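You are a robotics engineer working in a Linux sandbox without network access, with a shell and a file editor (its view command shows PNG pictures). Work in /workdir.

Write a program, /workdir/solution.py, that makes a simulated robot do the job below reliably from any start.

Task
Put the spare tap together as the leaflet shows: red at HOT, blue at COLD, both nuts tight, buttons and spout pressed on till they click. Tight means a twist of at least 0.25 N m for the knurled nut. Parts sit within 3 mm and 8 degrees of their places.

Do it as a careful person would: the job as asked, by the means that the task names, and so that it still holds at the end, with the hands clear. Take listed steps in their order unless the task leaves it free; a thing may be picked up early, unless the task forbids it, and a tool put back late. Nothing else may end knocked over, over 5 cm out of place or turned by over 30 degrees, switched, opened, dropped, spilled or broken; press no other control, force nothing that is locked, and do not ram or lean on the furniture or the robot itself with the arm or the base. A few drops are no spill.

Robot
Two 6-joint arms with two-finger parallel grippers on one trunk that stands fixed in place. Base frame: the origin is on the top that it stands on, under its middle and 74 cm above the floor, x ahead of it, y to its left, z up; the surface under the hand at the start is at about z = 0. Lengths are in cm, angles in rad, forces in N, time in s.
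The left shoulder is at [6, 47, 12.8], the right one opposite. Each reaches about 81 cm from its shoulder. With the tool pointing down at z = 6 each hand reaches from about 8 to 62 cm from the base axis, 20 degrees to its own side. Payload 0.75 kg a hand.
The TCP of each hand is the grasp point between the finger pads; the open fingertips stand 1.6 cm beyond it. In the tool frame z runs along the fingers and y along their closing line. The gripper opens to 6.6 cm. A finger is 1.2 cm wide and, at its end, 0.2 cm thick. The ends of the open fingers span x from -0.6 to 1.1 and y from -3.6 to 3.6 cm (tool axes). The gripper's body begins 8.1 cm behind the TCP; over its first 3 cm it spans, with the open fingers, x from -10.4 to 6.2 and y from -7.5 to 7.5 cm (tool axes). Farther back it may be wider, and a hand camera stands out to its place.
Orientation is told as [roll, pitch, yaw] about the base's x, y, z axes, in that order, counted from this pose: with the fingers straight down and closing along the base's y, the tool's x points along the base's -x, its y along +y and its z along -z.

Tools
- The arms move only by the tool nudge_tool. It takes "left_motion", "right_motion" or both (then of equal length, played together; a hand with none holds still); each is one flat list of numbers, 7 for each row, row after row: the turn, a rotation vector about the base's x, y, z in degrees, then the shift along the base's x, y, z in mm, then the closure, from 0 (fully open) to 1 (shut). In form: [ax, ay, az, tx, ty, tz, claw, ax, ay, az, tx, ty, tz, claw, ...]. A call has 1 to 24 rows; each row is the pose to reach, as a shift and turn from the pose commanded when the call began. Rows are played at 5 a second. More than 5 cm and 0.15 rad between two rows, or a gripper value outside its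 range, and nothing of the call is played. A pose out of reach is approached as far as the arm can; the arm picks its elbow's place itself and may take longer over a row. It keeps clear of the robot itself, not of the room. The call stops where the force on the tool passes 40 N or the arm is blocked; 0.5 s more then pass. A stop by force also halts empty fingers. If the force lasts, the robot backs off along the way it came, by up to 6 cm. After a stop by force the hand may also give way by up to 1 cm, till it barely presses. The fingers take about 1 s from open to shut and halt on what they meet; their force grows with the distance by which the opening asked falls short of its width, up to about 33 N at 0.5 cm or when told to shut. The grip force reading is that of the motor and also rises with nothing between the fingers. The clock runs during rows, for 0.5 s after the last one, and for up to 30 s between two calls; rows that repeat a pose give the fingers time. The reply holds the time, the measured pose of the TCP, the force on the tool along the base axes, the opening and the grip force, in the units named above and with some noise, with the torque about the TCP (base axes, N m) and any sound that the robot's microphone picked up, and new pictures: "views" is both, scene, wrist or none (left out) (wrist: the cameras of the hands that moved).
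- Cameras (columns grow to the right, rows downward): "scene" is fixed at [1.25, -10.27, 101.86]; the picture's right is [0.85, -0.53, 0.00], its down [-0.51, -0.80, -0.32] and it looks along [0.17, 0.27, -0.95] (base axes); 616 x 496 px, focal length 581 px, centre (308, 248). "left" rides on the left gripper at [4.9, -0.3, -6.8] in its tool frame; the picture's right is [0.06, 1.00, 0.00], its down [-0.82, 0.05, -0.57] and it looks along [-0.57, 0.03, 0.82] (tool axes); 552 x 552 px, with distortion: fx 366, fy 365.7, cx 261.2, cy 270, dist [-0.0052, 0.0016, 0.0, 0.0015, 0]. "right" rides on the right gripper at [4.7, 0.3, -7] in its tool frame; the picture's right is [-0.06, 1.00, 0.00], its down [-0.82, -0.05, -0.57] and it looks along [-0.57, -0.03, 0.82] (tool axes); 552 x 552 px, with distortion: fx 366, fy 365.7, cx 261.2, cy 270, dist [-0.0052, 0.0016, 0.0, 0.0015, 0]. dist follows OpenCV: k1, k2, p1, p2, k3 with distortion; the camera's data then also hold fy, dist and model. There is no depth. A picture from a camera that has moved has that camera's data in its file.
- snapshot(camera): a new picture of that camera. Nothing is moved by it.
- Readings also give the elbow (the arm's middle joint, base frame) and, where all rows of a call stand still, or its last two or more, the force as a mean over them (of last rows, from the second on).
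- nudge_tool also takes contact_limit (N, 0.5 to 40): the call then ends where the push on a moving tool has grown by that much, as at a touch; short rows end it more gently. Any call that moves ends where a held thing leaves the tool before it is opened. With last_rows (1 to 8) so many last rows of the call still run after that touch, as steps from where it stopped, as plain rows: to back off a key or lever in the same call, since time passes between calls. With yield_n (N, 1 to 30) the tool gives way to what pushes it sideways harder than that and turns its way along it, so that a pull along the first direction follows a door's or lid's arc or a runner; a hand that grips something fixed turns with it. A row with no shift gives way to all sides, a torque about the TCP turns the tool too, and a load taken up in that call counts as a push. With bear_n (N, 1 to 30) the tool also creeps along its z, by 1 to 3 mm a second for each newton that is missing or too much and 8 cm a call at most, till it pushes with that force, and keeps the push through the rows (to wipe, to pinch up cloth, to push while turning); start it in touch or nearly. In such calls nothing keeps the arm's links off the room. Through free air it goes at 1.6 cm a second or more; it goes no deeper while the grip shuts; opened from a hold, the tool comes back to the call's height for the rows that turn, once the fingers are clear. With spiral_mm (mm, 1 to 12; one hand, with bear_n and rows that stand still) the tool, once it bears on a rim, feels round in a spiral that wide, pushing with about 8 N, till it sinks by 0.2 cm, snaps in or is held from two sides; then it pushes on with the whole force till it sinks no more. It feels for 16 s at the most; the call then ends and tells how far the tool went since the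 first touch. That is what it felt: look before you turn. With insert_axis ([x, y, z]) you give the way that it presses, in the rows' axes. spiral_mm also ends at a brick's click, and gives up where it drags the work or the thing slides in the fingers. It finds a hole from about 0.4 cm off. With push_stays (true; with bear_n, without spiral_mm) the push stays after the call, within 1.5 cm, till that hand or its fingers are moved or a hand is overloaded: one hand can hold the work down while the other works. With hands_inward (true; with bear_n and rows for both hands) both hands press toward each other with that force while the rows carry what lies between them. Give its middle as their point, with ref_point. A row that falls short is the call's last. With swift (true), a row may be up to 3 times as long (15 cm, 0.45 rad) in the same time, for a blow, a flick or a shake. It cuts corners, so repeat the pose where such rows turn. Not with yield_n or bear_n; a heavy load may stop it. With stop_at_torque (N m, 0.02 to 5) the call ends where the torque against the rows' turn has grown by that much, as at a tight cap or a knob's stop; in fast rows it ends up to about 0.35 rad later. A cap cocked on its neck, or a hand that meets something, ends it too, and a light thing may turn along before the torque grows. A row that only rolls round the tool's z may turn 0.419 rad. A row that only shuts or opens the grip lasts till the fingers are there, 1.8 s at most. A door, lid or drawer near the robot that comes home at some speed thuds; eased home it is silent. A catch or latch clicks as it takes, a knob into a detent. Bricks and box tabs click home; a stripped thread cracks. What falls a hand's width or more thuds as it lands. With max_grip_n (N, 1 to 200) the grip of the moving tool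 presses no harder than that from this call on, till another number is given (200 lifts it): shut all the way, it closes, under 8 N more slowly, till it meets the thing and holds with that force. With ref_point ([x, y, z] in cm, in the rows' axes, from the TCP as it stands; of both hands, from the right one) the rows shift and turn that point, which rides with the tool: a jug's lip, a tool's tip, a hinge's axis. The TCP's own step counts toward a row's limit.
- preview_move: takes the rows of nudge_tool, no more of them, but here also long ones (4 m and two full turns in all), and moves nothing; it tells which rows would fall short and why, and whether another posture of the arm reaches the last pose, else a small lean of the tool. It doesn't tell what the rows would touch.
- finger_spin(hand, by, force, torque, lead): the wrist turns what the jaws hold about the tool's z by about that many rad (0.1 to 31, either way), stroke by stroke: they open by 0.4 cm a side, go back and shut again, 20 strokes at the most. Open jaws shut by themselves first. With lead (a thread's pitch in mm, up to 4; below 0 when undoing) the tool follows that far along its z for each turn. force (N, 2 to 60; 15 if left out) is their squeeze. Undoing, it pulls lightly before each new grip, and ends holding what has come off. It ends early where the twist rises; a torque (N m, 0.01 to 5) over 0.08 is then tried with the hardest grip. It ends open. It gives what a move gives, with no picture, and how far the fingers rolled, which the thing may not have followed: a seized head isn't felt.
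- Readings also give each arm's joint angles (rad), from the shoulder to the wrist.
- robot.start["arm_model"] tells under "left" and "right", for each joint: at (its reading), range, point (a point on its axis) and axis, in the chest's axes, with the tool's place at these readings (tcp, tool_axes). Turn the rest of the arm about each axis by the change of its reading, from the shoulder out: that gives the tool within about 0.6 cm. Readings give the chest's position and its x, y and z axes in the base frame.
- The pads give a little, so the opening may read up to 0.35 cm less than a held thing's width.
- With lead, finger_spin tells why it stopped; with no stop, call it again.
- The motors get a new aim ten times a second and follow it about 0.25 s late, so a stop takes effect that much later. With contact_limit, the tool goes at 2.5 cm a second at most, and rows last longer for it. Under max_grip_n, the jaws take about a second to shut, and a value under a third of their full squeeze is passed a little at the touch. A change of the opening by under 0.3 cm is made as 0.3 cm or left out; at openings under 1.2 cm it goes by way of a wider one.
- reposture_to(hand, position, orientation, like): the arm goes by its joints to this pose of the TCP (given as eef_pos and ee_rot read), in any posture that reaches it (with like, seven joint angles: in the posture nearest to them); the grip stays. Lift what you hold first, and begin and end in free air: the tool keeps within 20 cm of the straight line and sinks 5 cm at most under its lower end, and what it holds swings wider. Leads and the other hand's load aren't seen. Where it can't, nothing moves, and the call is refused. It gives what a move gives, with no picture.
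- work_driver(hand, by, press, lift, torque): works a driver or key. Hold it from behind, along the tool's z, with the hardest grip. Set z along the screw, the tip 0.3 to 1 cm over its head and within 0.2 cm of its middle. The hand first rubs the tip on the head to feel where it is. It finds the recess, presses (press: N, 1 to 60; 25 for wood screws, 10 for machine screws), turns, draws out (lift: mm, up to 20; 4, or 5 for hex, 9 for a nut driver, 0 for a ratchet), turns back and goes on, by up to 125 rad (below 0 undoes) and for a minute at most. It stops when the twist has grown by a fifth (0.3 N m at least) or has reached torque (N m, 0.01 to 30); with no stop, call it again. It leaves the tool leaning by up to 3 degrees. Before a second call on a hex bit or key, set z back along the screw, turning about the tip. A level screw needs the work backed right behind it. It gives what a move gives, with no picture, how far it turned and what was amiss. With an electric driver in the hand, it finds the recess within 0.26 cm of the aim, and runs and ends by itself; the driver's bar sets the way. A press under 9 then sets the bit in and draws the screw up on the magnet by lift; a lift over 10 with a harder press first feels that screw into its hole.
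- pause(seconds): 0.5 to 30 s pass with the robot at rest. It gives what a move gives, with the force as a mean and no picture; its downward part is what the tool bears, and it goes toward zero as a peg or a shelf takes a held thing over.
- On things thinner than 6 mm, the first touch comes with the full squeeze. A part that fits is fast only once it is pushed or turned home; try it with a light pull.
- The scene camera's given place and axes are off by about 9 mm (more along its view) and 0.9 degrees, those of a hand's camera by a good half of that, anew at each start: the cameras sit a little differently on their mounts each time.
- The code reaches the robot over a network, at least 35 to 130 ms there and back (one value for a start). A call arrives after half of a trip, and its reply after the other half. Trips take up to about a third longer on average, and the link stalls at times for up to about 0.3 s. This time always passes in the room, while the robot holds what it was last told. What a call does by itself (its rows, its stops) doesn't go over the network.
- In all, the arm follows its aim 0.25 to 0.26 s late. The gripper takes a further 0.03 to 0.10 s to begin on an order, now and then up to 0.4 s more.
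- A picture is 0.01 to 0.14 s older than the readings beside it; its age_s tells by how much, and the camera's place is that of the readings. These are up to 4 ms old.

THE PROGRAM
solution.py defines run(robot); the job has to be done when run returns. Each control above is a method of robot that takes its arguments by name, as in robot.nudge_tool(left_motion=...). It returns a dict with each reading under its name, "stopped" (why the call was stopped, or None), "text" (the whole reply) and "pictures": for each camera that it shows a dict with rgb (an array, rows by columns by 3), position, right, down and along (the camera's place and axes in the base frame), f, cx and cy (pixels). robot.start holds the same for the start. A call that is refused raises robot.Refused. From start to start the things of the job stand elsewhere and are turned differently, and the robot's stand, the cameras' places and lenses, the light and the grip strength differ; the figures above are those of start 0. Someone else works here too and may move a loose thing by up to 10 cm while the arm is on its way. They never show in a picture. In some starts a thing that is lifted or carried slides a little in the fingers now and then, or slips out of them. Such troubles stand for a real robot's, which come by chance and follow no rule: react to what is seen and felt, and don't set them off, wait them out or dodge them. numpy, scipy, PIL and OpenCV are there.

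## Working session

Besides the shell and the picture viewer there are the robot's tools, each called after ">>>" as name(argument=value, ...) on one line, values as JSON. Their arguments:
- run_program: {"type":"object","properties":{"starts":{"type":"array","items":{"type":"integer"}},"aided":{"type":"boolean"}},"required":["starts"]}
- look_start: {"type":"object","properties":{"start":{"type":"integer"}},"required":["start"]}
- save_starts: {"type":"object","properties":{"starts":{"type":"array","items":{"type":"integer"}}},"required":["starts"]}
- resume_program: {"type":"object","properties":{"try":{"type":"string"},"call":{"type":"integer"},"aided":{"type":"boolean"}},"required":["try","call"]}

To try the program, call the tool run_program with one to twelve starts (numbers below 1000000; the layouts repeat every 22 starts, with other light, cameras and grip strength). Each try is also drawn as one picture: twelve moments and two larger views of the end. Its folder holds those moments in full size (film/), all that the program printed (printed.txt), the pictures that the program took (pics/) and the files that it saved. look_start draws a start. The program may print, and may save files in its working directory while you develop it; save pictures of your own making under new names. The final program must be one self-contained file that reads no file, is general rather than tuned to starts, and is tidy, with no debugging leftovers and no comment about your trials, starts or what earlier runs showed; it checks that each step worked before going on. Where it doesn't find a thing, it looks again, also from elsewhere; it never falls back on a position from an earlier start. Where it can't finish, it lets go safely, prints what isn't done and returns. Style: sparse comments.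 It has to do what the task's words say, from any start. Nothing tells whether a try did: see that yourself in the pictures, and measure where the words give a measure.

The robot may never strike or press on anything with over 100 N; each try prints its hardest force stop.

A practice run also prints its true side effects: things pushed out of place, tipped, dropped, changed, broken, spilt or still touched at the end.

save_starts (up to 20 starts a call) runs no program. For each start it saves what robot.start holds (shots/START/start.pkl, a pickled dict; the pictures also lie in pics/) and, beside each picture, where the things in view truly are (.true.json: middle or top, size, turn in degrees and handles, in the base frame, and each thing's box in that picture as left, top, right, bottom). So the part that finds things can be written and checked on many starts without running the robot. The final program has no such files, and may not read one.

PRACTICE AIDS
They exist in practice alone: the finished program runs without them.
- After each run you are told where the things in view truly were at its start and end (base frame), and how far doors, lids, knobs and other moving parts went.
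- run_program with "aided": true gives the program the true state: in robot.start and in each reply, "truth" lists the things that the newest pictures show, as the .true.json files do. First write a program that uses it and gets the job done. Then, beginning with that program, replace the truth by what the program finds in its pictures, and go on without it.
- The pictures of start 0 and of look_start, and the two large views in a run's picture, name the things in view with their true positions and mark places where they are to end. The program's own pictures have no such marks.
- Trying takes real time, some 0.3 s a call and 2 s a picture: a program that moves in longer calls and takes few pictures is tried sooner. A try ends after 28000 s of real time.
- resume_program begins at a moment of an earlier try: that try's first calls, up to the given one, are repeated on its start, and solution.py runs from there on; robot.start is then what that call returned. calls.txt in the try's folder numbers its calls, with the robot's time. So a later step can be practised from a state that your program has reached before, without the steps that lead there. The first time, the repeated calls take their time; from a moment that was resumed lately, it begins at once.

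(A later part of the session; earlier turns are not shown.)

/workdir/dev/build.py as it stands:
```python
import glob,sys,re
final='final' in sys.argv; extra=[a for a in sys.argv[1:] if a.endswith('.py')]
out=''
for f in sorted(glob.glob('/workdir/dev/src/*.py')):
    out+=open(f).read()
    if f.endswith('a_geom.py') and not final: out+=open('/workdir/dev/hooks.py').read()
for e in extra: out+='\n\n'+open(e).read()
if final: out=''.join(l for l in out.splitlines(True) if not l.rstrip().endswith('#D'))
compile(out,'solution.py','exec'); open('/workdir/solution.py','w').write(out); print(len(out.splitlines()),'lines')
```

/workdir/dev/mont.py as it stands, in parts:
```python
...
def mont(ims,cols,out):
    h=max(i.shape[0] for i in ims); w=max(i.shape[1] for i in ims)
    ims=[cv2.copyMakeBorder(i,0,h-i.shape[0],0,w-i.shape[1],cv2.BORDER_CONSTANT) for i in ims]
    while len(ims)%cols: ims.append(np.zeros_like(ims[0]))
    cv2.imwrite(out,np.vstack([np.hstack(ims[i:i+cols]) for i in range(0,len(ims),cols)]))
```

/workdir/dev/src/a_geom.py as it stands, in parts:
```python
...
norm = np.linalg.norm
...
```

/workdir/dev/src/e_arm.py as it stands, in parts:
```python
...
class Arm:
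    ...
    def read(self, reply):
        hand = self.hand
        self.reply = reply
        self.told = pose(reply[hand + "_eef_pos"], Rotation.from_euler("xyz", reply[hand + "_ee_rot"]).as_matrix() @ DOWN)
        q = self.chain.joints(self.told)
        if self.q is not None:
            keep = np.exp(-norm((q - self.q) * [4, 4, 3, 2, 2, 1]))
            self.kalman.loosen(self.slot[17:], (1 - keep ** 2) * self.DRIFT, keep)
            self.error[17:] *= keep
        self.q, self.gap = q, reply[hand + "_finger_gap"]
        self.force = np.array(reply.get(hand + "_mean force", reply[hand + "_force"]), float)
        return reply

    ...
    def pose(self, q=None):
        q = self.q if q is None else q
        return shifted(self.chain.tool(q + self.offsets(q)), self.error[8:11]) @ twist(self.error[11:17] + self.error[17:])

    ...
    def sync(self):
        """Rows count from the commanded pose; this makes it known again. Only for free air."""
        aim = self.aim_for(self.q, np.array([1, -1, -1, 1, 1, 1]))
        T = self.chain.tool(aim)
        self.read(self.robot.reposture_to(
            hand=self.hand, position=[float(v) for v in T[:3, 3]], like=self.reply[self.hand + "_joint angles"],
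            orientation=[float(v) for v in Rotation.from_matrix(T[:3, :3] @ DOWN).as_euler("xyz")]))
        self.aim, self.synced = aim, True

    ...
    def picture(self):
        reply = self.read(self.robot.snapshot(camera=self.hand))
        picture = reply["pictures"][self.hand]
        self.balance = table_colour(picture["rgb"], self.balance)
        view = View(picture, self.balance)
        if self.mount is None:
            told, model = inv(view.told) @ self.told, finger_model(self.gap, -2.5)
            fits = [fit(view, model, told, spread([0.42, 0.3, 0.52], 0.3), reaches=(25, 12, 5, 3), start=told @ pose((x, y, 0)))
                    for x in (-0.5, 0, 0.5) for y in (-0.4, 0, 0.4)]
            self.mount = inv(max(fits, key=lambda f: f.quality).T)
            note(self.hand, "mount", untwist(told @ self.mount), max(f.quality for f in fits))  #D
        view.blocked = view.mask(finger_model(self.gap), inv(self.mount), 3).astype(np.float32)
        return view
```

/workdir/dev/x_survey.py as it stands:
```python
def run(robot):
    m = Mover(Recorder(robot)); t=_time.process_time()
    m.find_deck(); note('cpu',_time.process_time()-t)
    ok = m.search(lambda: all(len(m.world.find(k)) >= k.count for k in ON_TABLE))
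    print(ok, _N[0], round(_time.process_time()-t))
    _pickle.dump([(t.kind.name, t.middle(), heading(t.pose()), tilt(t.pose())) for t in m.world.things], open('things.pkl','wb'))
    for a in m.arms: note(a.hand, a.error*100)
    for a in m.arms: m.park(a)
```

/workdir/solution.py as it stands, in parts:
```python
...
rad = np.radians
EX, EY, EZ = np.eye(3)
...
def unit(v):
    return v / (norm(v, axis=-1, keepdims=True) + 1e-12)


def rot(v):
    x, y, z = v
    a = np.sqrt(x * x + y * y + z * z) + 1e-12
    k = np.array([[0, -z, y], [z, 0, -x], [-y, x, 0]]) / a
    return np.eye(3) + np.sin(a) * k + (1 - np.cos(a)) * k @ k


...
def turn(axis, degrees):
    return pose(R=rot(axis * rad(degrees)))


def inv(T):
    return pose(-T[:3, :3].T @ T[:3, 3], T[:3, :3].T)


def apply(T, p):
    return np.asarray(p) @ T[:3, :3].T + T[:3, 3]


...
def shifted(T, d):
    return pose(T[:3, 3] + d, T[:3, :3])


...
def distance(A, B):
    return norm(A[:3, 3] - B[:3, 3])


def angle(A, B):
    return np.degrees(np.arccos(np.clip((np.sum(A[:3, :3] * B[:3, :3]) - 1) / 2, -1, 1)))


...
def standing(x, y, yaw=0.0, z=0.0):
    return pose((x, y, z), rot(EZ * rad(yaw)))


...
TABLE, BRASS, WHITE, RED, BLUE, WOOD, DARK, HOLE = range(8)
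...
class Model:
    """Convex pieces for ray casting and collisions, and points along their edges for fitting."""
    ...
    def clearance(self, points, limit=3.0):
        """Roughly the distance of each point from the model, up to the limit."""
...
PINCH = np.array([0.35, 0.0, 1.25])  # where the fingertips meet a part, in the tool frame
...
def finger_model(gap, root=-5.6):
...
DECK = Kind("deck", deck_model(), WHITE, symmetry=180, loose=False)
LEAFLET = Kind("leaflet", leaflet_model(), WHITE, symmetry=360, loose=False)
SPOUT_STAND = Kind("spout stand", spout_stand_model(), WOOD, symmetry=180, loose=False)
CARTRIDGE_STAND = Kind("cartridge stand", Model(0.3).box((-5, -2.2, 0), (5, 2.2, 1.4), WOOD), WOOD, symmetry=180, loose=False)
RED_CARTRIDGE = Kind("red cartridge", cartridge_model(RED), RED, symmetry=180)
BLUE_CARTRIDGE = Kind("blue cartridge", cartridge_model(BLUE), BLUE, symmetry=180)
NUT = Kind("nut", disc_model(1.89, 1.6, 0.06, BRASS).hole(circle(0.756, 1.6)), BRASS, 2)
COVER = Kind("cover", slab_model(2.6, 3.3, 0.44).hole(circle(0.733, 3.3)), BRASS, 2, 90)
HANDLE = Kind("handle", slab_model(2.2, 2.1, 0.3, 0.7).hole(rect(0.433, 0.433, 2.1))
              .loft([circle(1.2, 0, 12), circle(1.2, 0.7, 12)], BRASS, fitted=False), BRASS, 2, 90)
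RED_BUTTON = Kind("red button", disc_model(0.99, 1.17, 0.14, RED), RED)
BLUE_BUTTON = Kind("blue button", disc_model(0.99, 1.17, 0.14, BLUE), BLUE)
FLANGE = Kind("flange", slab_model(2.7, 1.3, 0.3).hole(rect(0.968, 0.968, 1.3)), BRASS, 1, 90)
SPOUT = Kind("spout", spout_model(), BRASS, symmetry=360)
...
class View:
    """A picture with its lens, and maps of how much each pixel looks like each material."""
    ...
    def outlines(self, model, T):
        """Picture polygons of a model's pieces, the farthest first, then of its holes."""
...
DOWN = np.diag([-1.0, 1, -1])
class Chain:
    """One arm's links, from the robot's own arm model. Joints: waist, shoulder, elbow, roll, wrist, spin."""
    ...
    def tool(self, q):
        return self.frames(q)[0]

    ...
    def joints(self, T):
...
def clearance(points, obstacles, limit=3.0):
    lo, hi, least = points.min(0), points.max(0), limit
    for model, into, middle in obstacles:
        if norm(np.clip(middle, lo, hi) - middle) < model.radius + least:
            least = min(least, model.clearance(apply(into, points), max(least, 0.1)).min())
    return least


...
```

>>> run_program(starts=[0,4])

```text
start 0: the program crashed; ended at 1 s after 1 calls; force stops 0; side effects: none; picture: runs/011_start0/film.png
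truly, at the start (base frame, cm): red cartridge middle [14.1, 32.8, 3.2], turned 42.0 degrees; valve cover middle [43.0, 20.9, 1.7], turned -93.0 degrees; square handle middle [16.1, 22.0, 1.1], turned 5.0 degrees; blue cartridge middle [42.9, 29.1, 3.2], turned -32.0 degrees; valve cover middle [51.2, 46.7, 1.7], turned -111.0 degrees; square handle middle [34.9, 36.5, 1.1], turned 139.0 degrees; spout flange middle [16.3, -5.7, 0.7], turned 72.0 degrees; knurled nut middle [13.0, 2.6, 0.8], turned 42.0 degrees; red button middle [37.5, 26.3, 0.6], turned 93.0 degrees; knurled nut middle [26.0, -9.1, 0.8], turned 59.0 degrees; blue button middle [22.5, 32.9, 0.6], turned 128.0 degrees; tap spout middle [38.2, -7.7, 4.3], turned 172.0 degrees; cartridge stand middle [21.5, 12.0, 0.7], turned -90.0 degrees; leaflet middle [59.6, 13.2, 13.3], turned -93.0 degrees; spout stand middle [37.7, -22.0, 1.7], turned -90.0 degrees
truly, at the end (base frame, cm): red cartridge middle [14.1, 32.8, 3.2], turned 42.0 degrees; valve cover middle [43.0, 20.9, 1.7], turned -93.0 degrees; square handle middle [16.1, 22.0, 1.1], turned 5.0 degrees; blue cartridge middle [42.9, 29.1, 3.2], turned -32.0 degrees; valve cover middle [51.2, 46.7, 1.7], turned -111.0 degrees; square handle middle [34.9, 36.5, 1.1], turned 139.0 degrees; spout flange middle [16.3, -5.7, 0.7], turned 72.0 degrees; knurled nut middle [13.0, 2.6, 0.8], turned 42.0 degrees; red button middle [37.5, 26.3, 0.6], turned 93.0 degrees; knurled nut middle [26.0, -9.1, 0.8], turned 59.0 degrees; blue button middle [22.5, 32.9, 0.6], turned 128.0 degrees; tap spout middle [38.2, -7.7, 4.3], turned 172.0 degrees; cartridge stand middle [21.5, 12.0, 0.7], turned -90.0 degrees; leaflet middle [59.6, 13.2, 13.3], turned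 -93.0 degrees; spout stand middle [37.7, -22.0, 1.7], turned -90.0 degrees
Traceback (most recent call last):
  File "solution.py", line 1366, in run
    m.find_deck(); note('cpu',_time.process_time()-t)
    ~~~~~~~~~~~^^
  File "solution.py", line 1311, in find_deck
    view = self.look_at((x, y * side, 4), 40, arm, yaw * side, 10, False)
  File "solution.py", line 1300, in look_at
    self.travel(a, T)
    ~~~~~~~~~~~^^^^^^
  File "solution.py", line 1270, in travel
    self.park(self.other(arm))
    ~~~~~~~~~^^^^^^^^^^^^^^^^^
  File "solution.py", line 1266, in park
    self.go(arm, arm.home)
    ~~~~~~~^^^^^^^^^^^^^^^
  File "solution.py", line 1260, in go
    arm.follow(self.route(arm, goal), 3.0 if arm.held else 4.2)
    ~~~~~~~~~~^^^^^^^^^^^^^^^^^^^^^^^^^^^^^^^^^^^^^^^^^^^^^^^^^
  File "solution.py", line 840, in follow
    for aim in [taken_up] * turning.any() + [np.where(moving, self.aim_for(goal, way), aims[-1])]:
               ~~~~~~~~~~~^~~~~~~~~~~~~~~
TypeError: can't multiply sequence by non-int of type 'numpy.bool'

start 4: the program crashed; ended at 1 s after 1 calls; force stops 0; side effects: none; picture: runs/011_start4/film.png
truly, at the start (base frame, cm): red cartridge middle [27.6, 3.3, 3.2], turned -70.0 degrees; valve cover middle [42.4, -3.1, 1.7], turned -90.0 degrees; square handle middle [29.7, 29.6, 1.1], turned 101.0 degrees; blue cartridge middle [19.6, -7.1, 3.2], turned -122.0 degrees; valve cover middle [42.3, 21.4, 1.7], turned -168.0 degrees; square handle middle [8.2, 24.4, 1.1], turned 29.0 degrees; spout flange middle [11.7, -17.9, 0.7], turned 169.0 degrees; knurled nut middle [11.3, -3.3, 0.8], turned 15.0 degrees; red button middle [16.1, 21.2, 0.6], turned -54.0 degrees; knurled nut middle [20.5, -13.3, 0.8],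 turned -173.0 degrees; blue button middle [21.6, 17.3, 0.6], turned 47.0 degrees; tap spout middle [29.1, -29.0, 2.1], turned 59.0 degrees; cartridge stand middle [21.5, 7.0, 0.7], turned -90.0 degrees; spout stand middle [37.7, -27.0, 1.7], turned -90.0 degrees; leaflet middle [60.0, -0.5, 13.3], turned -94.0 degrees
truly, at the end (base frame, cm): red cartridge middle [27.6, 3.3, 3.2], turned -70.0 degrees; valve cover middle [42.4, -3.1, 1.7], turned -90.0 degrees; square handle middle [29.7, 29.6, 1.1], turned 101.0 degrees; blue cartridge middle [19.6, -7.1, 3.2], turned -122.0 degrees; valve cover middle [42.3, 21.4, 1.7], turned -168.0 degrees; square handle middle [8.2, 24.4, 1.1], turned 29.0 degrees; spout flange middle [11.7, -17.9, 0.7], turned 169.0 degrees; knurled nut middle [11.3, -3.3, 0.8], turned 15.0 degrees; red button middle [16.1, 21.2, 0.6], turned -54.0 degrees; knurled nut middle [20.5, -13.3, 0.8], turned -173.0 degrees; blue button middle [21.6, 17.3, 0.6], turned 47.0 degrees; tap spout middle [29.1, -29.0, 2.1], turned 59.0 degrees; cartridge stand middle [21.5, 7.0, 0.7], turned -90.0 degrees; spout stand middle [37.7, -27.0, 1.7], turned -90.0 degrees; leaflet middle [60.0, -0.5, 13.3], turned -94.0 degrees
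Traceback (most recent call last):
  File "solution.py", line 1366, in run
    m.find_deck(); note('cpu',_time.process_time()-t)
    ~~~~~~~~~~~^^
  File "solution.py", line 1311, in find_deck
    view = self.look_at((x, y * side, 4), 40, arm, yaw * side, 10, False)
  File "solution.py", line 1300, in look_at
    self.travel(a, T)
    ~~~~~~~~~~~^^^^^^
  File "solution.py", line 1270, in travel
    self.park(self.other(arm))
    ~~~~~~~~~^^^^^^^^^^^^^^^^^
  File "solution.py", line 1266, in park
    self.go(arm, arm.home)
    ~~~~~~~^^^^^^^^^^^^^^^
  File "solution.py", line 1260, in go
    arm.follow(self.route(arm, goal), 3.0 if arm.held else 4.2)
    ~~~~~~~~~~^^^^^^^^^^^^^^^^^^^^^^^^^^^^^^^^^^^^^^^^^^^^^^^^^
  File "solution.py", line 840, in follow
    for aim in [taken_up] * turning.any() + [np.where(moving, self.aim_for(goal, way), aims[-1])]:
               ~~~~~~~~~~~^~~~~~~~~~~~~~~
TypeError: can't multiply sequence by non-int of type 'numpy.bool'
```

```bash
cd /workdir; sed -i 's/\[taken_up\] \* turning.any()/[taken_up] * int(turning.any())/' dev/src/e_arm.py
cat > dev/mock.py <<'E'
# crude stand-in for the robot, only to catch logic errors before a real try
import sys,os,json,pickle,runpy,time
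lay=int(sys.argv[1]); d=f'/tmp/mock{lay}'; os.system(f'rm -rf {d}'); os.makedirs(d); os.chdir(d)
S=runpy.run_path('/workdir/solution.py'); globals().update({k:v for k,v in S.items() if not k.startswith('__')})
L=json.load(open('/workdir/dev/layouts.json'))[str(lay)]; rng=np.random.default_rng(lay)
KN={'red cartridge':RED_CARTRIDGE,'blue cartridge':BLUE_CARTRIDGE,'valve cover':COVER,'square handle':HANDLE,'knurled nut':NUT,'red button':RED_BUTTON,'blue button':BLUE_BUTTON,'spout flange':FLANGE,'tap spout':SPOUT,'cartridge stand':CARTRIDGE_STAND,'spout stand':SPOUT_STAND,'leaflet':LEAFLET}
B=[]; dk=(35,-10)
for t in L:
    k=KN[t['name']]; x,y,z=t['centre']
    if k is CARTRIDGE_STAND: dk=(x+13.5,y-7)
    if k is SPOUT:
        R=turn(EZ,t['yaw']+90)@(turn(EX,-90 if t['yaw']>0 else 90) if t['tilt']>45 else turn(EY,-t['tilt'])); T=pose((x,y,z))@R@pose(-k.model.centre)
    else: T=standing(x,y,t['yaw']+(90 if k is LEAFLET else 0))
    B.append([k,T])
B.append([DECK,standing(*dk)])
COL={BRASS:(170,140,70),WHITE:(200,195,185),RED:(170,50,50),BLUE:(40,80,160),WOOD:(165,120,85),DARK:(45,43,40),HOLE:(60,50,30)}
class R:
    class Refused(Exception): pass
    def __init__(s):
        s.st=pickle.load(open(f'/workdir/shots/{lay}/start.pkl','rb')); s.A={}
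        for h in('left','right'):
            c=Chain(s.st,h); T=pose(s.st[h+'_eef_pos'],Rotation.from_euler('xyz',s.st[h+'_ee_rot']).as_matrix()@DOWN); p=s.st['pictures'][h]
            s.A[h]=dict(c=c,q=c.joints(T),cmd=T,gap=6.6,off=rng.normal(0,[.01,.015,.015,.03,.03,.03]),M=inv(T)@View(p,(0,0)).told,held=None,F=0,dM=pose(rng.normal(0,.25,3)),snd='',turns=0)
        s.start=s.st
    def true(s,a): return a['c'].tool(a['q']+a['off'])
    def reply(s,stopped=None,**extra):
        o=dict(stopped=stopped,text='t: 0',pictures={},**extra)
        for h,a in s.A.items():
            T=a['c'].tool(a['q']); o[h+'_eef_pos']=list(T[:3,3].round(2)); o[h+'_ee_rot']=list(Rotation.from_matrix(T[:3,:3]@DOWN).as_euler('xyz').round(3)); o[h+'_finger_gap']=a['gap']; o[h+'_force']=[0,0,a['F']]; o[h+'_moment']=[0,0,0]; o[h+'_joint angles']=[0]*7; o[h+'_finger_force']=0
            o['text']+=a['snd']; a['snd']=''
        return o
    def floor(s,b):
        k,T=b; p=T[:3,3]-[*dk,0]
        if abs(p[0])<1 and min(abs(p[1]-y) for y in(-10,0,10))<1 and k in S.get('LEVEL',{}): return S['LEVEL'][k]+(1.2 if k is NUT else 0)-T[2,3]
        return -apply(T,k.model.corners)[:,2].min()
    def drive(s,a,T,claw):
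        aim=a['c'].joints(T); assert (aim>a['c'].low-.02).all() and (aim<a['c'].high+.02).all(),aim
        hi=np.array([4,40,13,4,6,7])*1e-3; lo=np.array([-4,0,0,-5,-8,-6])*1e-3; q=np.clip(a['q'],aim+lo,aim+hi); a['q']=q+(q!=a['q'])*rng.normal(0,.0007,6); a['cmd']=T; a['F']=0
        if a['held']:
            b,rel=a['held']; b[1]=s.true(a)@rel; up=s.floor(b)
            if up>0: a['q']=a['c'].joints(shifted(a['c'].tool(a['q']),up*EZ)); b[1]=s.true(a)@rel; a['F']=up*12; a['snd']='\nsound: a click'
        if claw is None: return
        want=6.6*(1-claw)
        if a['held'] and want>a['gap']: b=a['held'][0]; b[1]=shifted(b[1],s.floor(b)*EZ); a['held']=None
        if not a['held']:
            W=s.true(a); line=apply(W,PINCH+np.linspace(-a['gap']/2,a['gap']/2,67)[:,None]*EY)
            for b in B:
                ins=b[0].model.clearance(apply(inv(b[1]),line))<0
                if b[0].loose and ins.any() and np.ptp(np.flatnonzero(ins))*a['gap']/66>want: a['gap']=np.ptp(np.flatnonzero(ins))*a['gap']/66; a['held']=(b,inv(W)@b[1]); break
            else: a['gap']=want
    def nudge_tool(s,left_motion=None,right_motion=None,**kw):
        for h,m in(('left',left_motion),('right',right_motion)):
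            if m:
                a=s.A[h]; C=P=a['cmd']; m=np.reshape(m,(-1,7)); assert len(m)<=24
                for r in m:
                    T=pose(C[:3,3]+r[3:6]/10,rot(rad(r[:3]))@C[:3,:3]); assert distance(T,P)<5 and angle(T,P)<8.59,(distance(T,P),angle(T,P)); P=T; s.drive(a,T,r[6])
        return s.reply()
    def reposture_to(s,hand,position,orientation,like=None):
        s.drive(s.A[hand],pose(position,Rotation.from_euler('xyz',orientation).as_matrix()@DOWN),None); return s.reply()
    def pause(s,seconds): return s.reply()
    def finger_spin(s,hand,**kw): return s.reply('the twist rose',strokes=3)
    def snapshot(s,camera):
        a=s.A[camera]; p=dict(s.st['pictures'][camera]); told=a['c'].tool(a['q'])@a['M']
        p.update(position=told[:3,3],right=told[:3,0],down=told[:3,1],along=told[:3,2]); v=View(p,(0,0)); base=inv(s.true(a)@a['dM']@a['M'])
        im=np.zeros((1104,1104,3),'uint8'); im[:]=(85,102,115); items=[]
        for k,T in B:
            for pc in k.model.pieces:
                m=Model(); m.pieces=[pc]; items.append((apply(T,pc[5])[:,2].max()-30*(k is LEAFLET),m,base@T))
            m=Model(); m.holes=k.model.holes; items.append((apply(T,k.model.corners)[:,2].max()+.001,m,base@T))
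        items.append((99,finger_model(a['gap']),base@s.true(a)))
        for z,m,T in sorted(items,key=lambda i:i[0]):
            for poly,mat in v.outlines(m,T):
                if not m.holes or T[2,3]>3: cv2.fillConvexPoly(im,np.round((poly*2+.5-.5*unit(poly-poly.mean(0)))*8).astype('i4'),tuple(float(c*(.85+.15*(z%1))) for c in COL[mat]),shift=3)
        p['rgb']=cv2.resize(im,(552,552),interpolation=cv2.INTER_AREA); o=s.reply(); o['pictures']={camera:p}; return o
t=time.time(); S['run'](R()); print('mock',lay,'%.0f s'%(time.time()-t))
E
python dev/build.py dev/x_survey.py; python dev/mock.py 4 2>&1 | tail -12; grep -v '^~' /tmp/mock4/log.txt | cut -c1-200 | tail -50
```

```text
1371 lines
  File "/workdir/solution.py", line 1301, in look_at
    return self.look(a, discover)
           ~~~~~~~~~^^^^^^^^^^^^^
  File "/workdir/solution.py", line 1278, in look
    self.last_view = self.world.look(arm, discover)
                     ~~~~~~~~~~~~~~~^^^^^^^^^^^^^^^
  File "/workdir/solution.py", line 1166, in look
    agrees = self.track(view, arm, thing)
  File "/workdir/solution.py", line 1035, in track
    found = fit(view, thing.model, T, cov, others, (25, 12, 5, 3)[(doubt < 12) + (doubt < 3):])
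                                                   ~~~~~~~~~~~~~~^^^^^^^^^^^^^^^^^^^^^^^^^^^^^
TypeError: slice indices must be integers or None or have an __index__ method
 5 left mount [ 0.02  0.37 -0.26  0.    0.    0.  ] 0.9905582156183561
 5 fixture deck [33.8   0.84] 0.0 q 0.93 n 192 vague 0.01
```

```bash
cd /workdir; sed -i 's/(25, 12, 5, 3)\[(doubt < 12) + (doubt < 3):\]/[r for r in (25, 12) if r < 4 * doubt] + [5, 3]/' dev/src/f_world.py; python dev/build.py dev/x_survey.py; python dev/mock.py 4 2>&1 | tail -12; grep -v '^~' /tmp/mock4/log.txt | cut -c1-200 | tail -50
```

```text
1371 lines
True 31 5
mock 4 6 s
 5 left mount [ 0.02  0.37 -0.26  0.    0.    0.  ] 0.9905582156183561
 5 fixture deck [33.8   0.84] 0.0 q 0.93 n 192 vague 0.01
 7 fixture leaflet [59.65 -0.01] -4.999999999999855 q 0.99 n 129 vague 0.03
 18 right mount [-0.53 -0.59 -0.09  0.    0.   -0.  ] 0.9906729029050625
 24 cpu 2.412944417
 26 new spout stand [ 37.72 -26.92   1.65] yaw 90 tilt 0 q 0.99
 26 new spout [ 29.1  -28.94   2.14] yaw 149 tilt 90 q 0.97
 26 new flange [ 11.69 -17.87   0.65] yaw 79 tilt 0 q 0.98
 26 new nut [ 20.49 -13.26   0.8 ] yaw 0 tilt 0 q 0.96
 29 new cartridge stand [21.48  7.01  0.7 ] yaw 90 tilt 0 q 0.98
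 29 new nut [11.28 -3.28  0.8 ] yaw 0 tilt 0 q 0.97
 29 new handle [ 8.17 24.43  1.05] yaw 29 tilt 0 q 0.96
 29 new blue cartridge [19.58 -7.07  3.1 ] yaw 58 tilt 0 q 0.83
 29 new blue button [21.57 17.31  0.58] yaw -0 tilt 0 q 0.90
 29 new red button [16.08 21.22  0.58] yaw 0 tilt 0 q 0.90
 31 new cover [42.35 -3.07  1.65] yaw -0 tilt 0 q 0.97
 31 new cover [42.26 21.43  1.65] yaw 12 tilt 0 q 0.98
 31 new handle [29.67 29.62  1.05] yaw 11 tilt 0 q 0.97
 31 new red cartridge [27.57  3.32  3.1 ] yaw 110 tilt 0 q 0.88
 31 left [-0.62 -0.24  2.19  1.85 -4.78  0.04  0.01  0.23 -0.15  2.76 -3.74 -0.25 -0.38  0.18  0.11 -0.07 -0.01  0.   -0.    0.   -0.    0.   -0.  ]
 31 right [ 0.25  0.19  2.08  1.04  1.52 -4.36  0.15  0.27 -1.44  0.27 -4.47 -0.72  1.19  0.68  0.15  0.   -0.04  0.44 -0.3   0.23  0.01 -0.01 -0.02]
```

```bash
cd /workdir; cat > dev/score.py <<'E'
import sys,glob,json,pickle,numpy as np
Ls=json.load(open('/workdir/dev/layouts.json'))
N={'valve cover':'cover','square handle':'handle','knurled nut':'nut','spout flange':'flange','tap spout':'spout'}
for r in sorted(glob.glob('/workdir/runs/%s_*'%sys.argv[1])):
    try: T=pickle.load(open(r+'/things.pkl','rb'))
    except Exception as e: print(r,e); continue
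    L=Ls[str(int(r.split('start')[1])%22)]; out=[]; E=[]
    for t in L:
        n=N.get(t['name'],t['name']); c=[(np.linalg.norm((m-t['centre'])[:2]),i) for i,(k,m,y,ti) in enumerate(T) if k==n]
        if not c or min(c)[0]>2: out.append('MISS '+n+str(t['centre']))
        else:
            k,m,y,ti=T.pop(min(c)[1]); E.append(min(c)[0]); sym={'cover':90,'handle':90,'flange':90}.get(n,180); dy=(y-t['yaw']+sym/2)%sym-sym/2
            if min(c)[0]>.5 or (abs(dy)>4 and n not in('nut','spout','leaflet') and 'button' not in n): out.append('%s %.1f %.0f'%(n,min(c)[0],dy))
    print(r[-8:],'err %.2f %.2f'%(np.median(E),max(E)),out,'EXTRA',[(k,m.round(1)) for k,m,y,ti in T if k!='deck'],open(r+'/printed.txt').read()[:100].strip())
E
cat > dev/an.py <<'E'
import sys,glob,cv2
sys.path.insert(0,'/workdir/dev'); from mont import mont
r=sorted(glob.glob('/workdir/runs/*%s'%sys.argv[1]))[-1] if not sys.argv[1].startswith('/') else sys.argv[1]
a,b=int(sys.argv[2]),int(sys.argv[3]); fs=[f for f in sorted(glob.glob(r+'/an/*.jpg')) if a<=int(f[-8:-4])<=b]
n=len(fs); cols=3 if n<=6 else 4 if n<=12 else 5; s=552 if n<=6 else 420 if n<=12 else 340
mont([cv2.resize(cv2.imread(f),(s,s),interpolation=cv2.INTER_AREA) for f in fs[:20]],min(cols,n),'/workdir/pics/m1.png'); print(r,n)
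E
```

```text
(no output)
```

>>> run_program(starts=[0,8,9,15])

```text
start 0: the program crashed; ended at 9 s after 5 calls; force stops 0; side effects: none; picture: runs/012_start0/film.png
truly, at the start (base frame, cm): red cartridge middle [14.1, 32.8, 3.2], turned 42.0 degrees; valve cover middle [43.0, 20.9, 1.7], turned -93.0 degrees; square handle middle [16.1, 22.0, 1.1], turned 5.0 degrees; blue cartridge middle [42.9, 29.1, 3.2], turned -32.0 degrees; valve cover middle [51.2, 46.7, 1.7], turned -111.0 degrees; square handle middle [34.9, 36.5, 1.1], turned 139.0 degrees; spout flange middle [16.3, -5.7, 0.7], turned 72.0 degrees; knurled nut middle [13.0, 2.6, 0.8], turned 42.0 degrees; red button middle [37.5, 26.3, 0.6], turned 93.0 degrees; knurled nut middle [26.0, -9.1, 0.8], turned 59.0 degrees; blue button middle [22.5, 32.9, 0.6], turned 128.0 degrees; tap spout middle [38.2, -7.7, 4.3], turned 172.0 degrees; cartridge stand middle [21.5, 12.0, 0.7], turned -90.0 degrees; leaflet middle [59.6, 13.2, 13.3], turned -93.0 degrees; spout stand middle [37.7, -22.0, 1.7], turned -90.0 degrees
truly, at the end (base frame, cm): red cartridge middle [14.1, 32.8, 3.2], turned 42.0 degrees; valve cover middle [43.0, 20.9, 1.7], turned -93.0 degrees; square handle middle [16.1, 22.0, 1.1], turned 5.0 degrees; blue cartridge middle [42.9, 29.1, 3.2], turned -32.0 degrees; valve cover middle [51.2, 46.7, 1.7], turned -111.0 degrees; spout flange middle [16.3, -5.7, 0.7], turned 72.0 degrees; knurled nut middle [13.0, 2.6, 0.8], turned 42.0 degrees; red button middle [37.5, 26.3, 0.6], turned 93.0 degrees; knurled nut middle [26.0, -9.1, 0.8], turned 59.0 degrees; blue button middle [22.5, 32.9, 0.6], turned 128.0 degrees; tap spout middle [38.2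, -7.7, 4.3], turned 172.0 degrees; cartridge stand middle [21.5, 12.0, 0.7], turned -90.0 degrees; spout stand middle [37.7, -22.0, 1.7], turned -90.0 degrees; leaflet middle [59.6, 13.2, 13.3], turned -93.0 degrees
Traceback (most recent call last):
  File "solution.py", line 1366, in run
    m.find_deck(); note('cpu',_time.process_time()-t)
    ~~~~~~~~~~~^^
  File "solution.py", line 1311, in find_deck
    view = self.look_at((x, y * side, 4), 40, arm, yaw * side, 10, False)
  File "solution.py", line 1301, in look_at
    return self.look(a, discover)
           ~~~~~~~~~^^^^^^^^^^^^^
  File "solution.py", line 1278, in look
    self.last_view = self.world.look(arm, discover)
                     ~~~~~~~~~~~~~~~^^^^^^^^^^^^^^^
  File "solution.py", line 1162, in look
    view, eye = arm.picture(), arm.camera()[:3, 3]
                ~~~~~~~~~~~^^
  File "solution.py", line 909, in picture
    reply = self.read(self.robot.snapshot(camera=self.hand))
  File "solution.py", line 766, in read
    self.told = pose(reply[hand + "_eef_pos"], Rotation.from_euler("xyz", reply[hand + "_ee_rot"]).as_matrix() @ DOWN)
                     ~~~~~^^^^^^^^^^^^^^^^^^^
KeyError: 'left_eef_pos'

start 8: the program crashed; ended at 6 s after 5 calls; force stops 0; side effects: none; picture: runs/012_start8/film.png
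truly, at the start (base frame, cm): red cartridge middle [45.1, 10.6, 3.2], turned -73.0 degrees; valve cover middle [13.4, -4.2, 1.7], turned -146.0 degrees; square handle middle [12.1, 17.6, 1.1], turned -137.0 degrees; blue cartridge middle [41.2, -0.4, 3.2], turned 17.0 degrees; valve cover middle [36.7, 22.4, 1.7], turned 89.0 degrees; square handle middle [29.6, 24.2, 1.1], turned -171.0 degrees; spout flange middle [21.6, -15.9, 0.7], turned -11.0 degrees; knurled nut middle [15.2, -27.0, 0.8], turned 35.0 degrees; red button middle [18.6, 7.9, 0.6], turned -139.0 degrees; knurled nut middle [24.1, -28.6, 0.8], turned -147.0 degrees; blue button middle [28.7, 9.3, 0.6], turned 144.0 degrees; tap spout middle [38.7, -41.0, 3.1], turned -168.0 degrees; cartridge stand middle [21.5, -3.0, 0.7], turned -90.0 degrees; spout stand middle [46.0, -42.5, 1.7], turned -103.0 degrees; leaflet middle [58.5, -3.4, 13.3], turned -91.0 degrees
truly, at the end (base frame, cm): red cartridge middle [45.1, 10.6, 3.2], turned -73.0 degrees; valve cover middle [13.4, -4.2, 1.7], turned -146.0 degrees; square handle middle [12.1, 17.6, 1.1], turned -137.0 degrees; blue cartridge middle [41.2, -0.4, 3.2], turned 17.0 degrees; valve cover middle [36.7, 22.4, 1.7], turned 89.0 degrees; square handle middle [29.6, 24.2, 1.1], turned -171.0 degrees; spout flange middle [21.6, -15.9, 0.7], turned -11.0 degrees; knurled nut middle [15.2, -27.0, 0.8], turned 35.0 degrees; red button middle [18.6, 7.9, 0.6], turned -139.0 degrees; knurled nut middle [24.1, -28.6, 0.8], turned -147.0 degrees; blue button middle [28.7, 9.3, 0.6], turned 144.0 degrees; tap spout middle [38.7, -41.0, 3.1], turned -168.0 degrees; spout stand middle [46.0, -42.5, 1.7], turned -103.0 degrees; cartridge stand middle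 [21.5, -3.0, 0.7], turned -90.0 degrees; leaflet middle [58.5, -3.4, 13.3], turned -91.0 degrees
Traceback (most recent call last):
  File "solution.py", line 1366, in run
    m.find_deck(); note('cpu',_time.process_time()-t)
    ~~~~~~~~~~~^^
  File "solution.py", line 1311, in find_deck
    view = self.look_at((x, y * side, 4), 40, arm, yaw * side, 10, False)
  File "solution.py", line 1301, in look_at
    return self.look(a, discover)
           ~~~~~~~~~^^^^^^^^^^^^^
  File "solution.py", line 1278, in look
    self.last_view = self.world.look(arm, discover)
                     ~~~~~~~~~~~~~~~^^^^^^^^^^^^^^^
  File "solution.py", line 1162, in look
    view, eye = arm.picture(), arm.camera()[:3, 3]
                ~~~~~~~~~~~^^
  File "solution.py", line 909, in picture
    reply = self.read(self.robot.snapshot(camera=self.hand))
  File "solution.py", line 766, in read
    self.told = pose(reply[hand + "_eef_pos"], Rotation.from_euler("xyz", reply[hand + "_ee_rot"]).as_matrix() @ DOWN)
                     ~~~~~^^^^^^^^^^^^^^^^^^^
KeyError: 'left_eef_pos'

start 9: the program crashed; ended at 7 s after 5 calls; force stops 0; side effects: none; picture: runs/012_start9/film.png
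truly, at the start (base frame, cm): red cartridge middle [29.7, -12.3, 3.2], turned 94.0 degrees; valve cover middle [28.4, 27.5, 1.7], turned -113.0 degrees; square handle middle [20.2, 32.5, 1.1], turned 73.0 degrees; blue cartridge middle [51.7, 6.8, 3.2], turned -104.0 degrees; valve cover middle [48.5, 49.5, 1.7], turned 22.0 degrees; square handle middle [33.7, 44.7, 1.1], turned 10.0 degrees; spout flange middle [26.5, -23.4, 0.7], turned -17.0 degrees; knurled nut middle [11.4, 11.2, 0.8], turned -60.0 degrees; red button middle [32.9, 18.8, 0.6], turned -94.0 degrees; knurled nut middle [17.6, -4.4, 0.8], turned 52.0 degrees; blue button middle [20.0, 27.0, 0.6], turned -112.0 degrees; tap spout middle [45.0, -12.3, 2.6], turned 20.0 degrees; cartridge stand middle [26.5, 17.0, 0.7], turned -90.0 degrees; spout stand middle [42.7, -17.0, 1.7], turned -90.0 degrees; leaflet middle [65.4, 21.2, 13.3], turned -91.0 degrees
truly, at the end (base frame, cm): red cartridge middle [29.7, -12.3, 3.2], turned 94.0 degrees; valve cover middle [28.4, 27.5, 1.7], turned -113.0 degrees; square handle middle [20.2, 32.5, 1.1], turned 73.0 degrees; blue cartridge middle [51.7, 6.8, 3.2], turned -104.0 degrees; valve cover middle [48.5, 49.5, 1.7], turned 22.0 degrees; square handle middle [33.7, 44.7, 1.1], turned 10.0 degrees; spout flange middle [26.5, -23.4, 0.7], turned -17.0 degrees; knurled nut middle [11.4, 11.2, 0.8], turned -60.0 degrees; red button middle [32.9, 18.8, 0.6], turned -94.0 degrees; knurled nut middle [17.6, -4.4, 0.8], turned 52.0 degrees; blue button middle [20.0, 27.0, 0.6], turned -112.0 degrees; tap spout middle [45.0, -12.3, 2.6], turned 20.0 degrees; cartridge stand middle [26.5, 17.0, 0.7], turned -90.0 degrees
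Traceback (most recent call last):
  File "solution.py", line 1366, in run
    m.find_deck(); note('cpu',_time.process_time()-t)
    ~~~~~~~~~~~^^
  File "solution.py", line 1311, in find_deck
    view = self.look_at((x, y * side, 4), 40, arm, yaw * side, 10, False)
  File "solution.py", line 1301, in look_at
    return self.look(a, discover)
           ~~~~~~~~~^^^^^^^^^^^^^
  File "solution.py", line 1278, in look
    self.last_view = self.world.look(arm, discover)
                     ~~~~~~~~~~~~~~~^^^^^^^^^^^^^^^
  File "solution.py", line 1162, in look
    view, eye = arm.picture(), arm.camera()[:3, 3]
                ~~~~~~~~~~~^^
  File "solution.py", line 909, in picture
    reply = self.read(self.robot.snapshot(camera=self.hand))
  File "solution.py", line 766, in read
    self.told = pose(reply[hand + "_eef_pos"], Rotation.from_euler("xyz", reply[hand + "_ee_rot"]).as_matrix() @ DOWN)
                     ~~~~~^^^^^^^^^^^^^^^^^^^
KeyError: 'left_eef_pos'

start 15: the program crashed; ended at 8 s after 5 calls; force stops 0; side effects: none; picture: runs/012_start15/film.png
truly, at the start (base frame, cm): red cartridge middle [34.9, 25.5, 3.2], turned -131.0 degrees; valve cover middle [51.2, 36.4, 1.7], turned 119.0 degrees; square handle middle [23.8, 23.3, 1.1], turned 29.0 degrees; blue cartridge middle [49.4, -4.2, 3.2], turned -157.0 degrees; valve cover middle [48.2, 11.2, 1.7], turned -123.0 degrees; square handle middle [25.8, 42.5, 1.1], turned -151.0 degrees; spout flange middle [32.1, -6.4, 0.7], turned 178.0 degrees; knurled nut middle [21.9, 1.4, 0.8], turned 90.0 degrees; red button middle [19.8, 15.8, 0.6], turned 57.0 degrees; knurled nut middle [22.1, -15.0, 0.8], turned 58.0 degrees; blue button middle [30.8, 31.0, 0.6], turned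 -51.0 degrees; tap spout middle [47.1, -23.2, 6.5], turned -119.0 degrees; cartridge stand middle [26.5, 12.0, 0.7], turned -90.0 degrees; leaflet middle [64.6, 5.4, 13.3], turned -91.0 degrees; spout stand middle [49.7, -24.8, 1.7], turned -119.0 degrees
truly, at the end (base frame, cm): red cartridge middle [34.9, 25.5, 3.2], turned -131.0 degrees; valve cover middle [51.2, 36.4, 1.7], turned 119.0 degrees; square handle middle [23.8, 23.3, 1.1], turned 29.0 degrees; blue cartridge middle [49.4, -4.2, 3.2], turned -157.0 degrees; valve cover middle [48.2, 11.2, 1.7], turned -123.0 degrees; square handle middle [25.8, 42.5, 1.1], turned -151.0 degrees; spout flange middle [32.1, -6.4, 0.7], turned 178.0 degrees; knurled nut middle [21.9, 1.4, 0.8], turned 90.0 degrees; red button middle [19.8, 15.8, 0.6], turned 57.0 degrees; knurled nut middle [22.1, -15.0, 0.8], turned 58.0 degrees; tap spout middle [47.1, -23.2, 6.5], turned -119.0 degrees; cartridge stand middle [26.5, 12.0, 0.7], turned -90.0 degrees; spout stand middle [49.7, -24.8, 1.7], turned -119.0 degrees
Traceback (most recent call last):
  File "solution.py", line 1366, in run
    m.find_deck(); note('cpu',_time.process_time()-t)
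    ~~~~~~~~~~~^^
  File "solution.py", line 1311, in find_deck
    view = self.look_at((x, y * side, 4), 40, arm, yaw * side, 10, False)
  File "solution.py", line 1301, in look_at
    return self.look(a, discover)
           ~~~~~~~~~^^^^^^^^^^^^^
  File "solution.py", line 1278, in look
    self.last_view = self.world.look(arm, discover)
                     ~~~~~~~~~~~~~~~^^^^^^^^^^^^^^^
  File "solution.py", line 1162, in look
    view, eye = arm.picture(), arm.camera()[:3, 3]
                ~~~~~~~~~~~^^
  File "solution.py", line 909, in picture
    reply = self.read(self.robot.snapshot(camera=self.hand))
  File "solution.py", line 766, in read
    self.told = pose(reply[hand + "_eef_pos"], Rotation.from_euler("xyz", reply[hand + "_ee_rot"]).as_matrix() @ DOWN)
                     ~~~~~^^^^^^^^^^^^^^^^^^^
KeyError: 'left_eef_pos'
```

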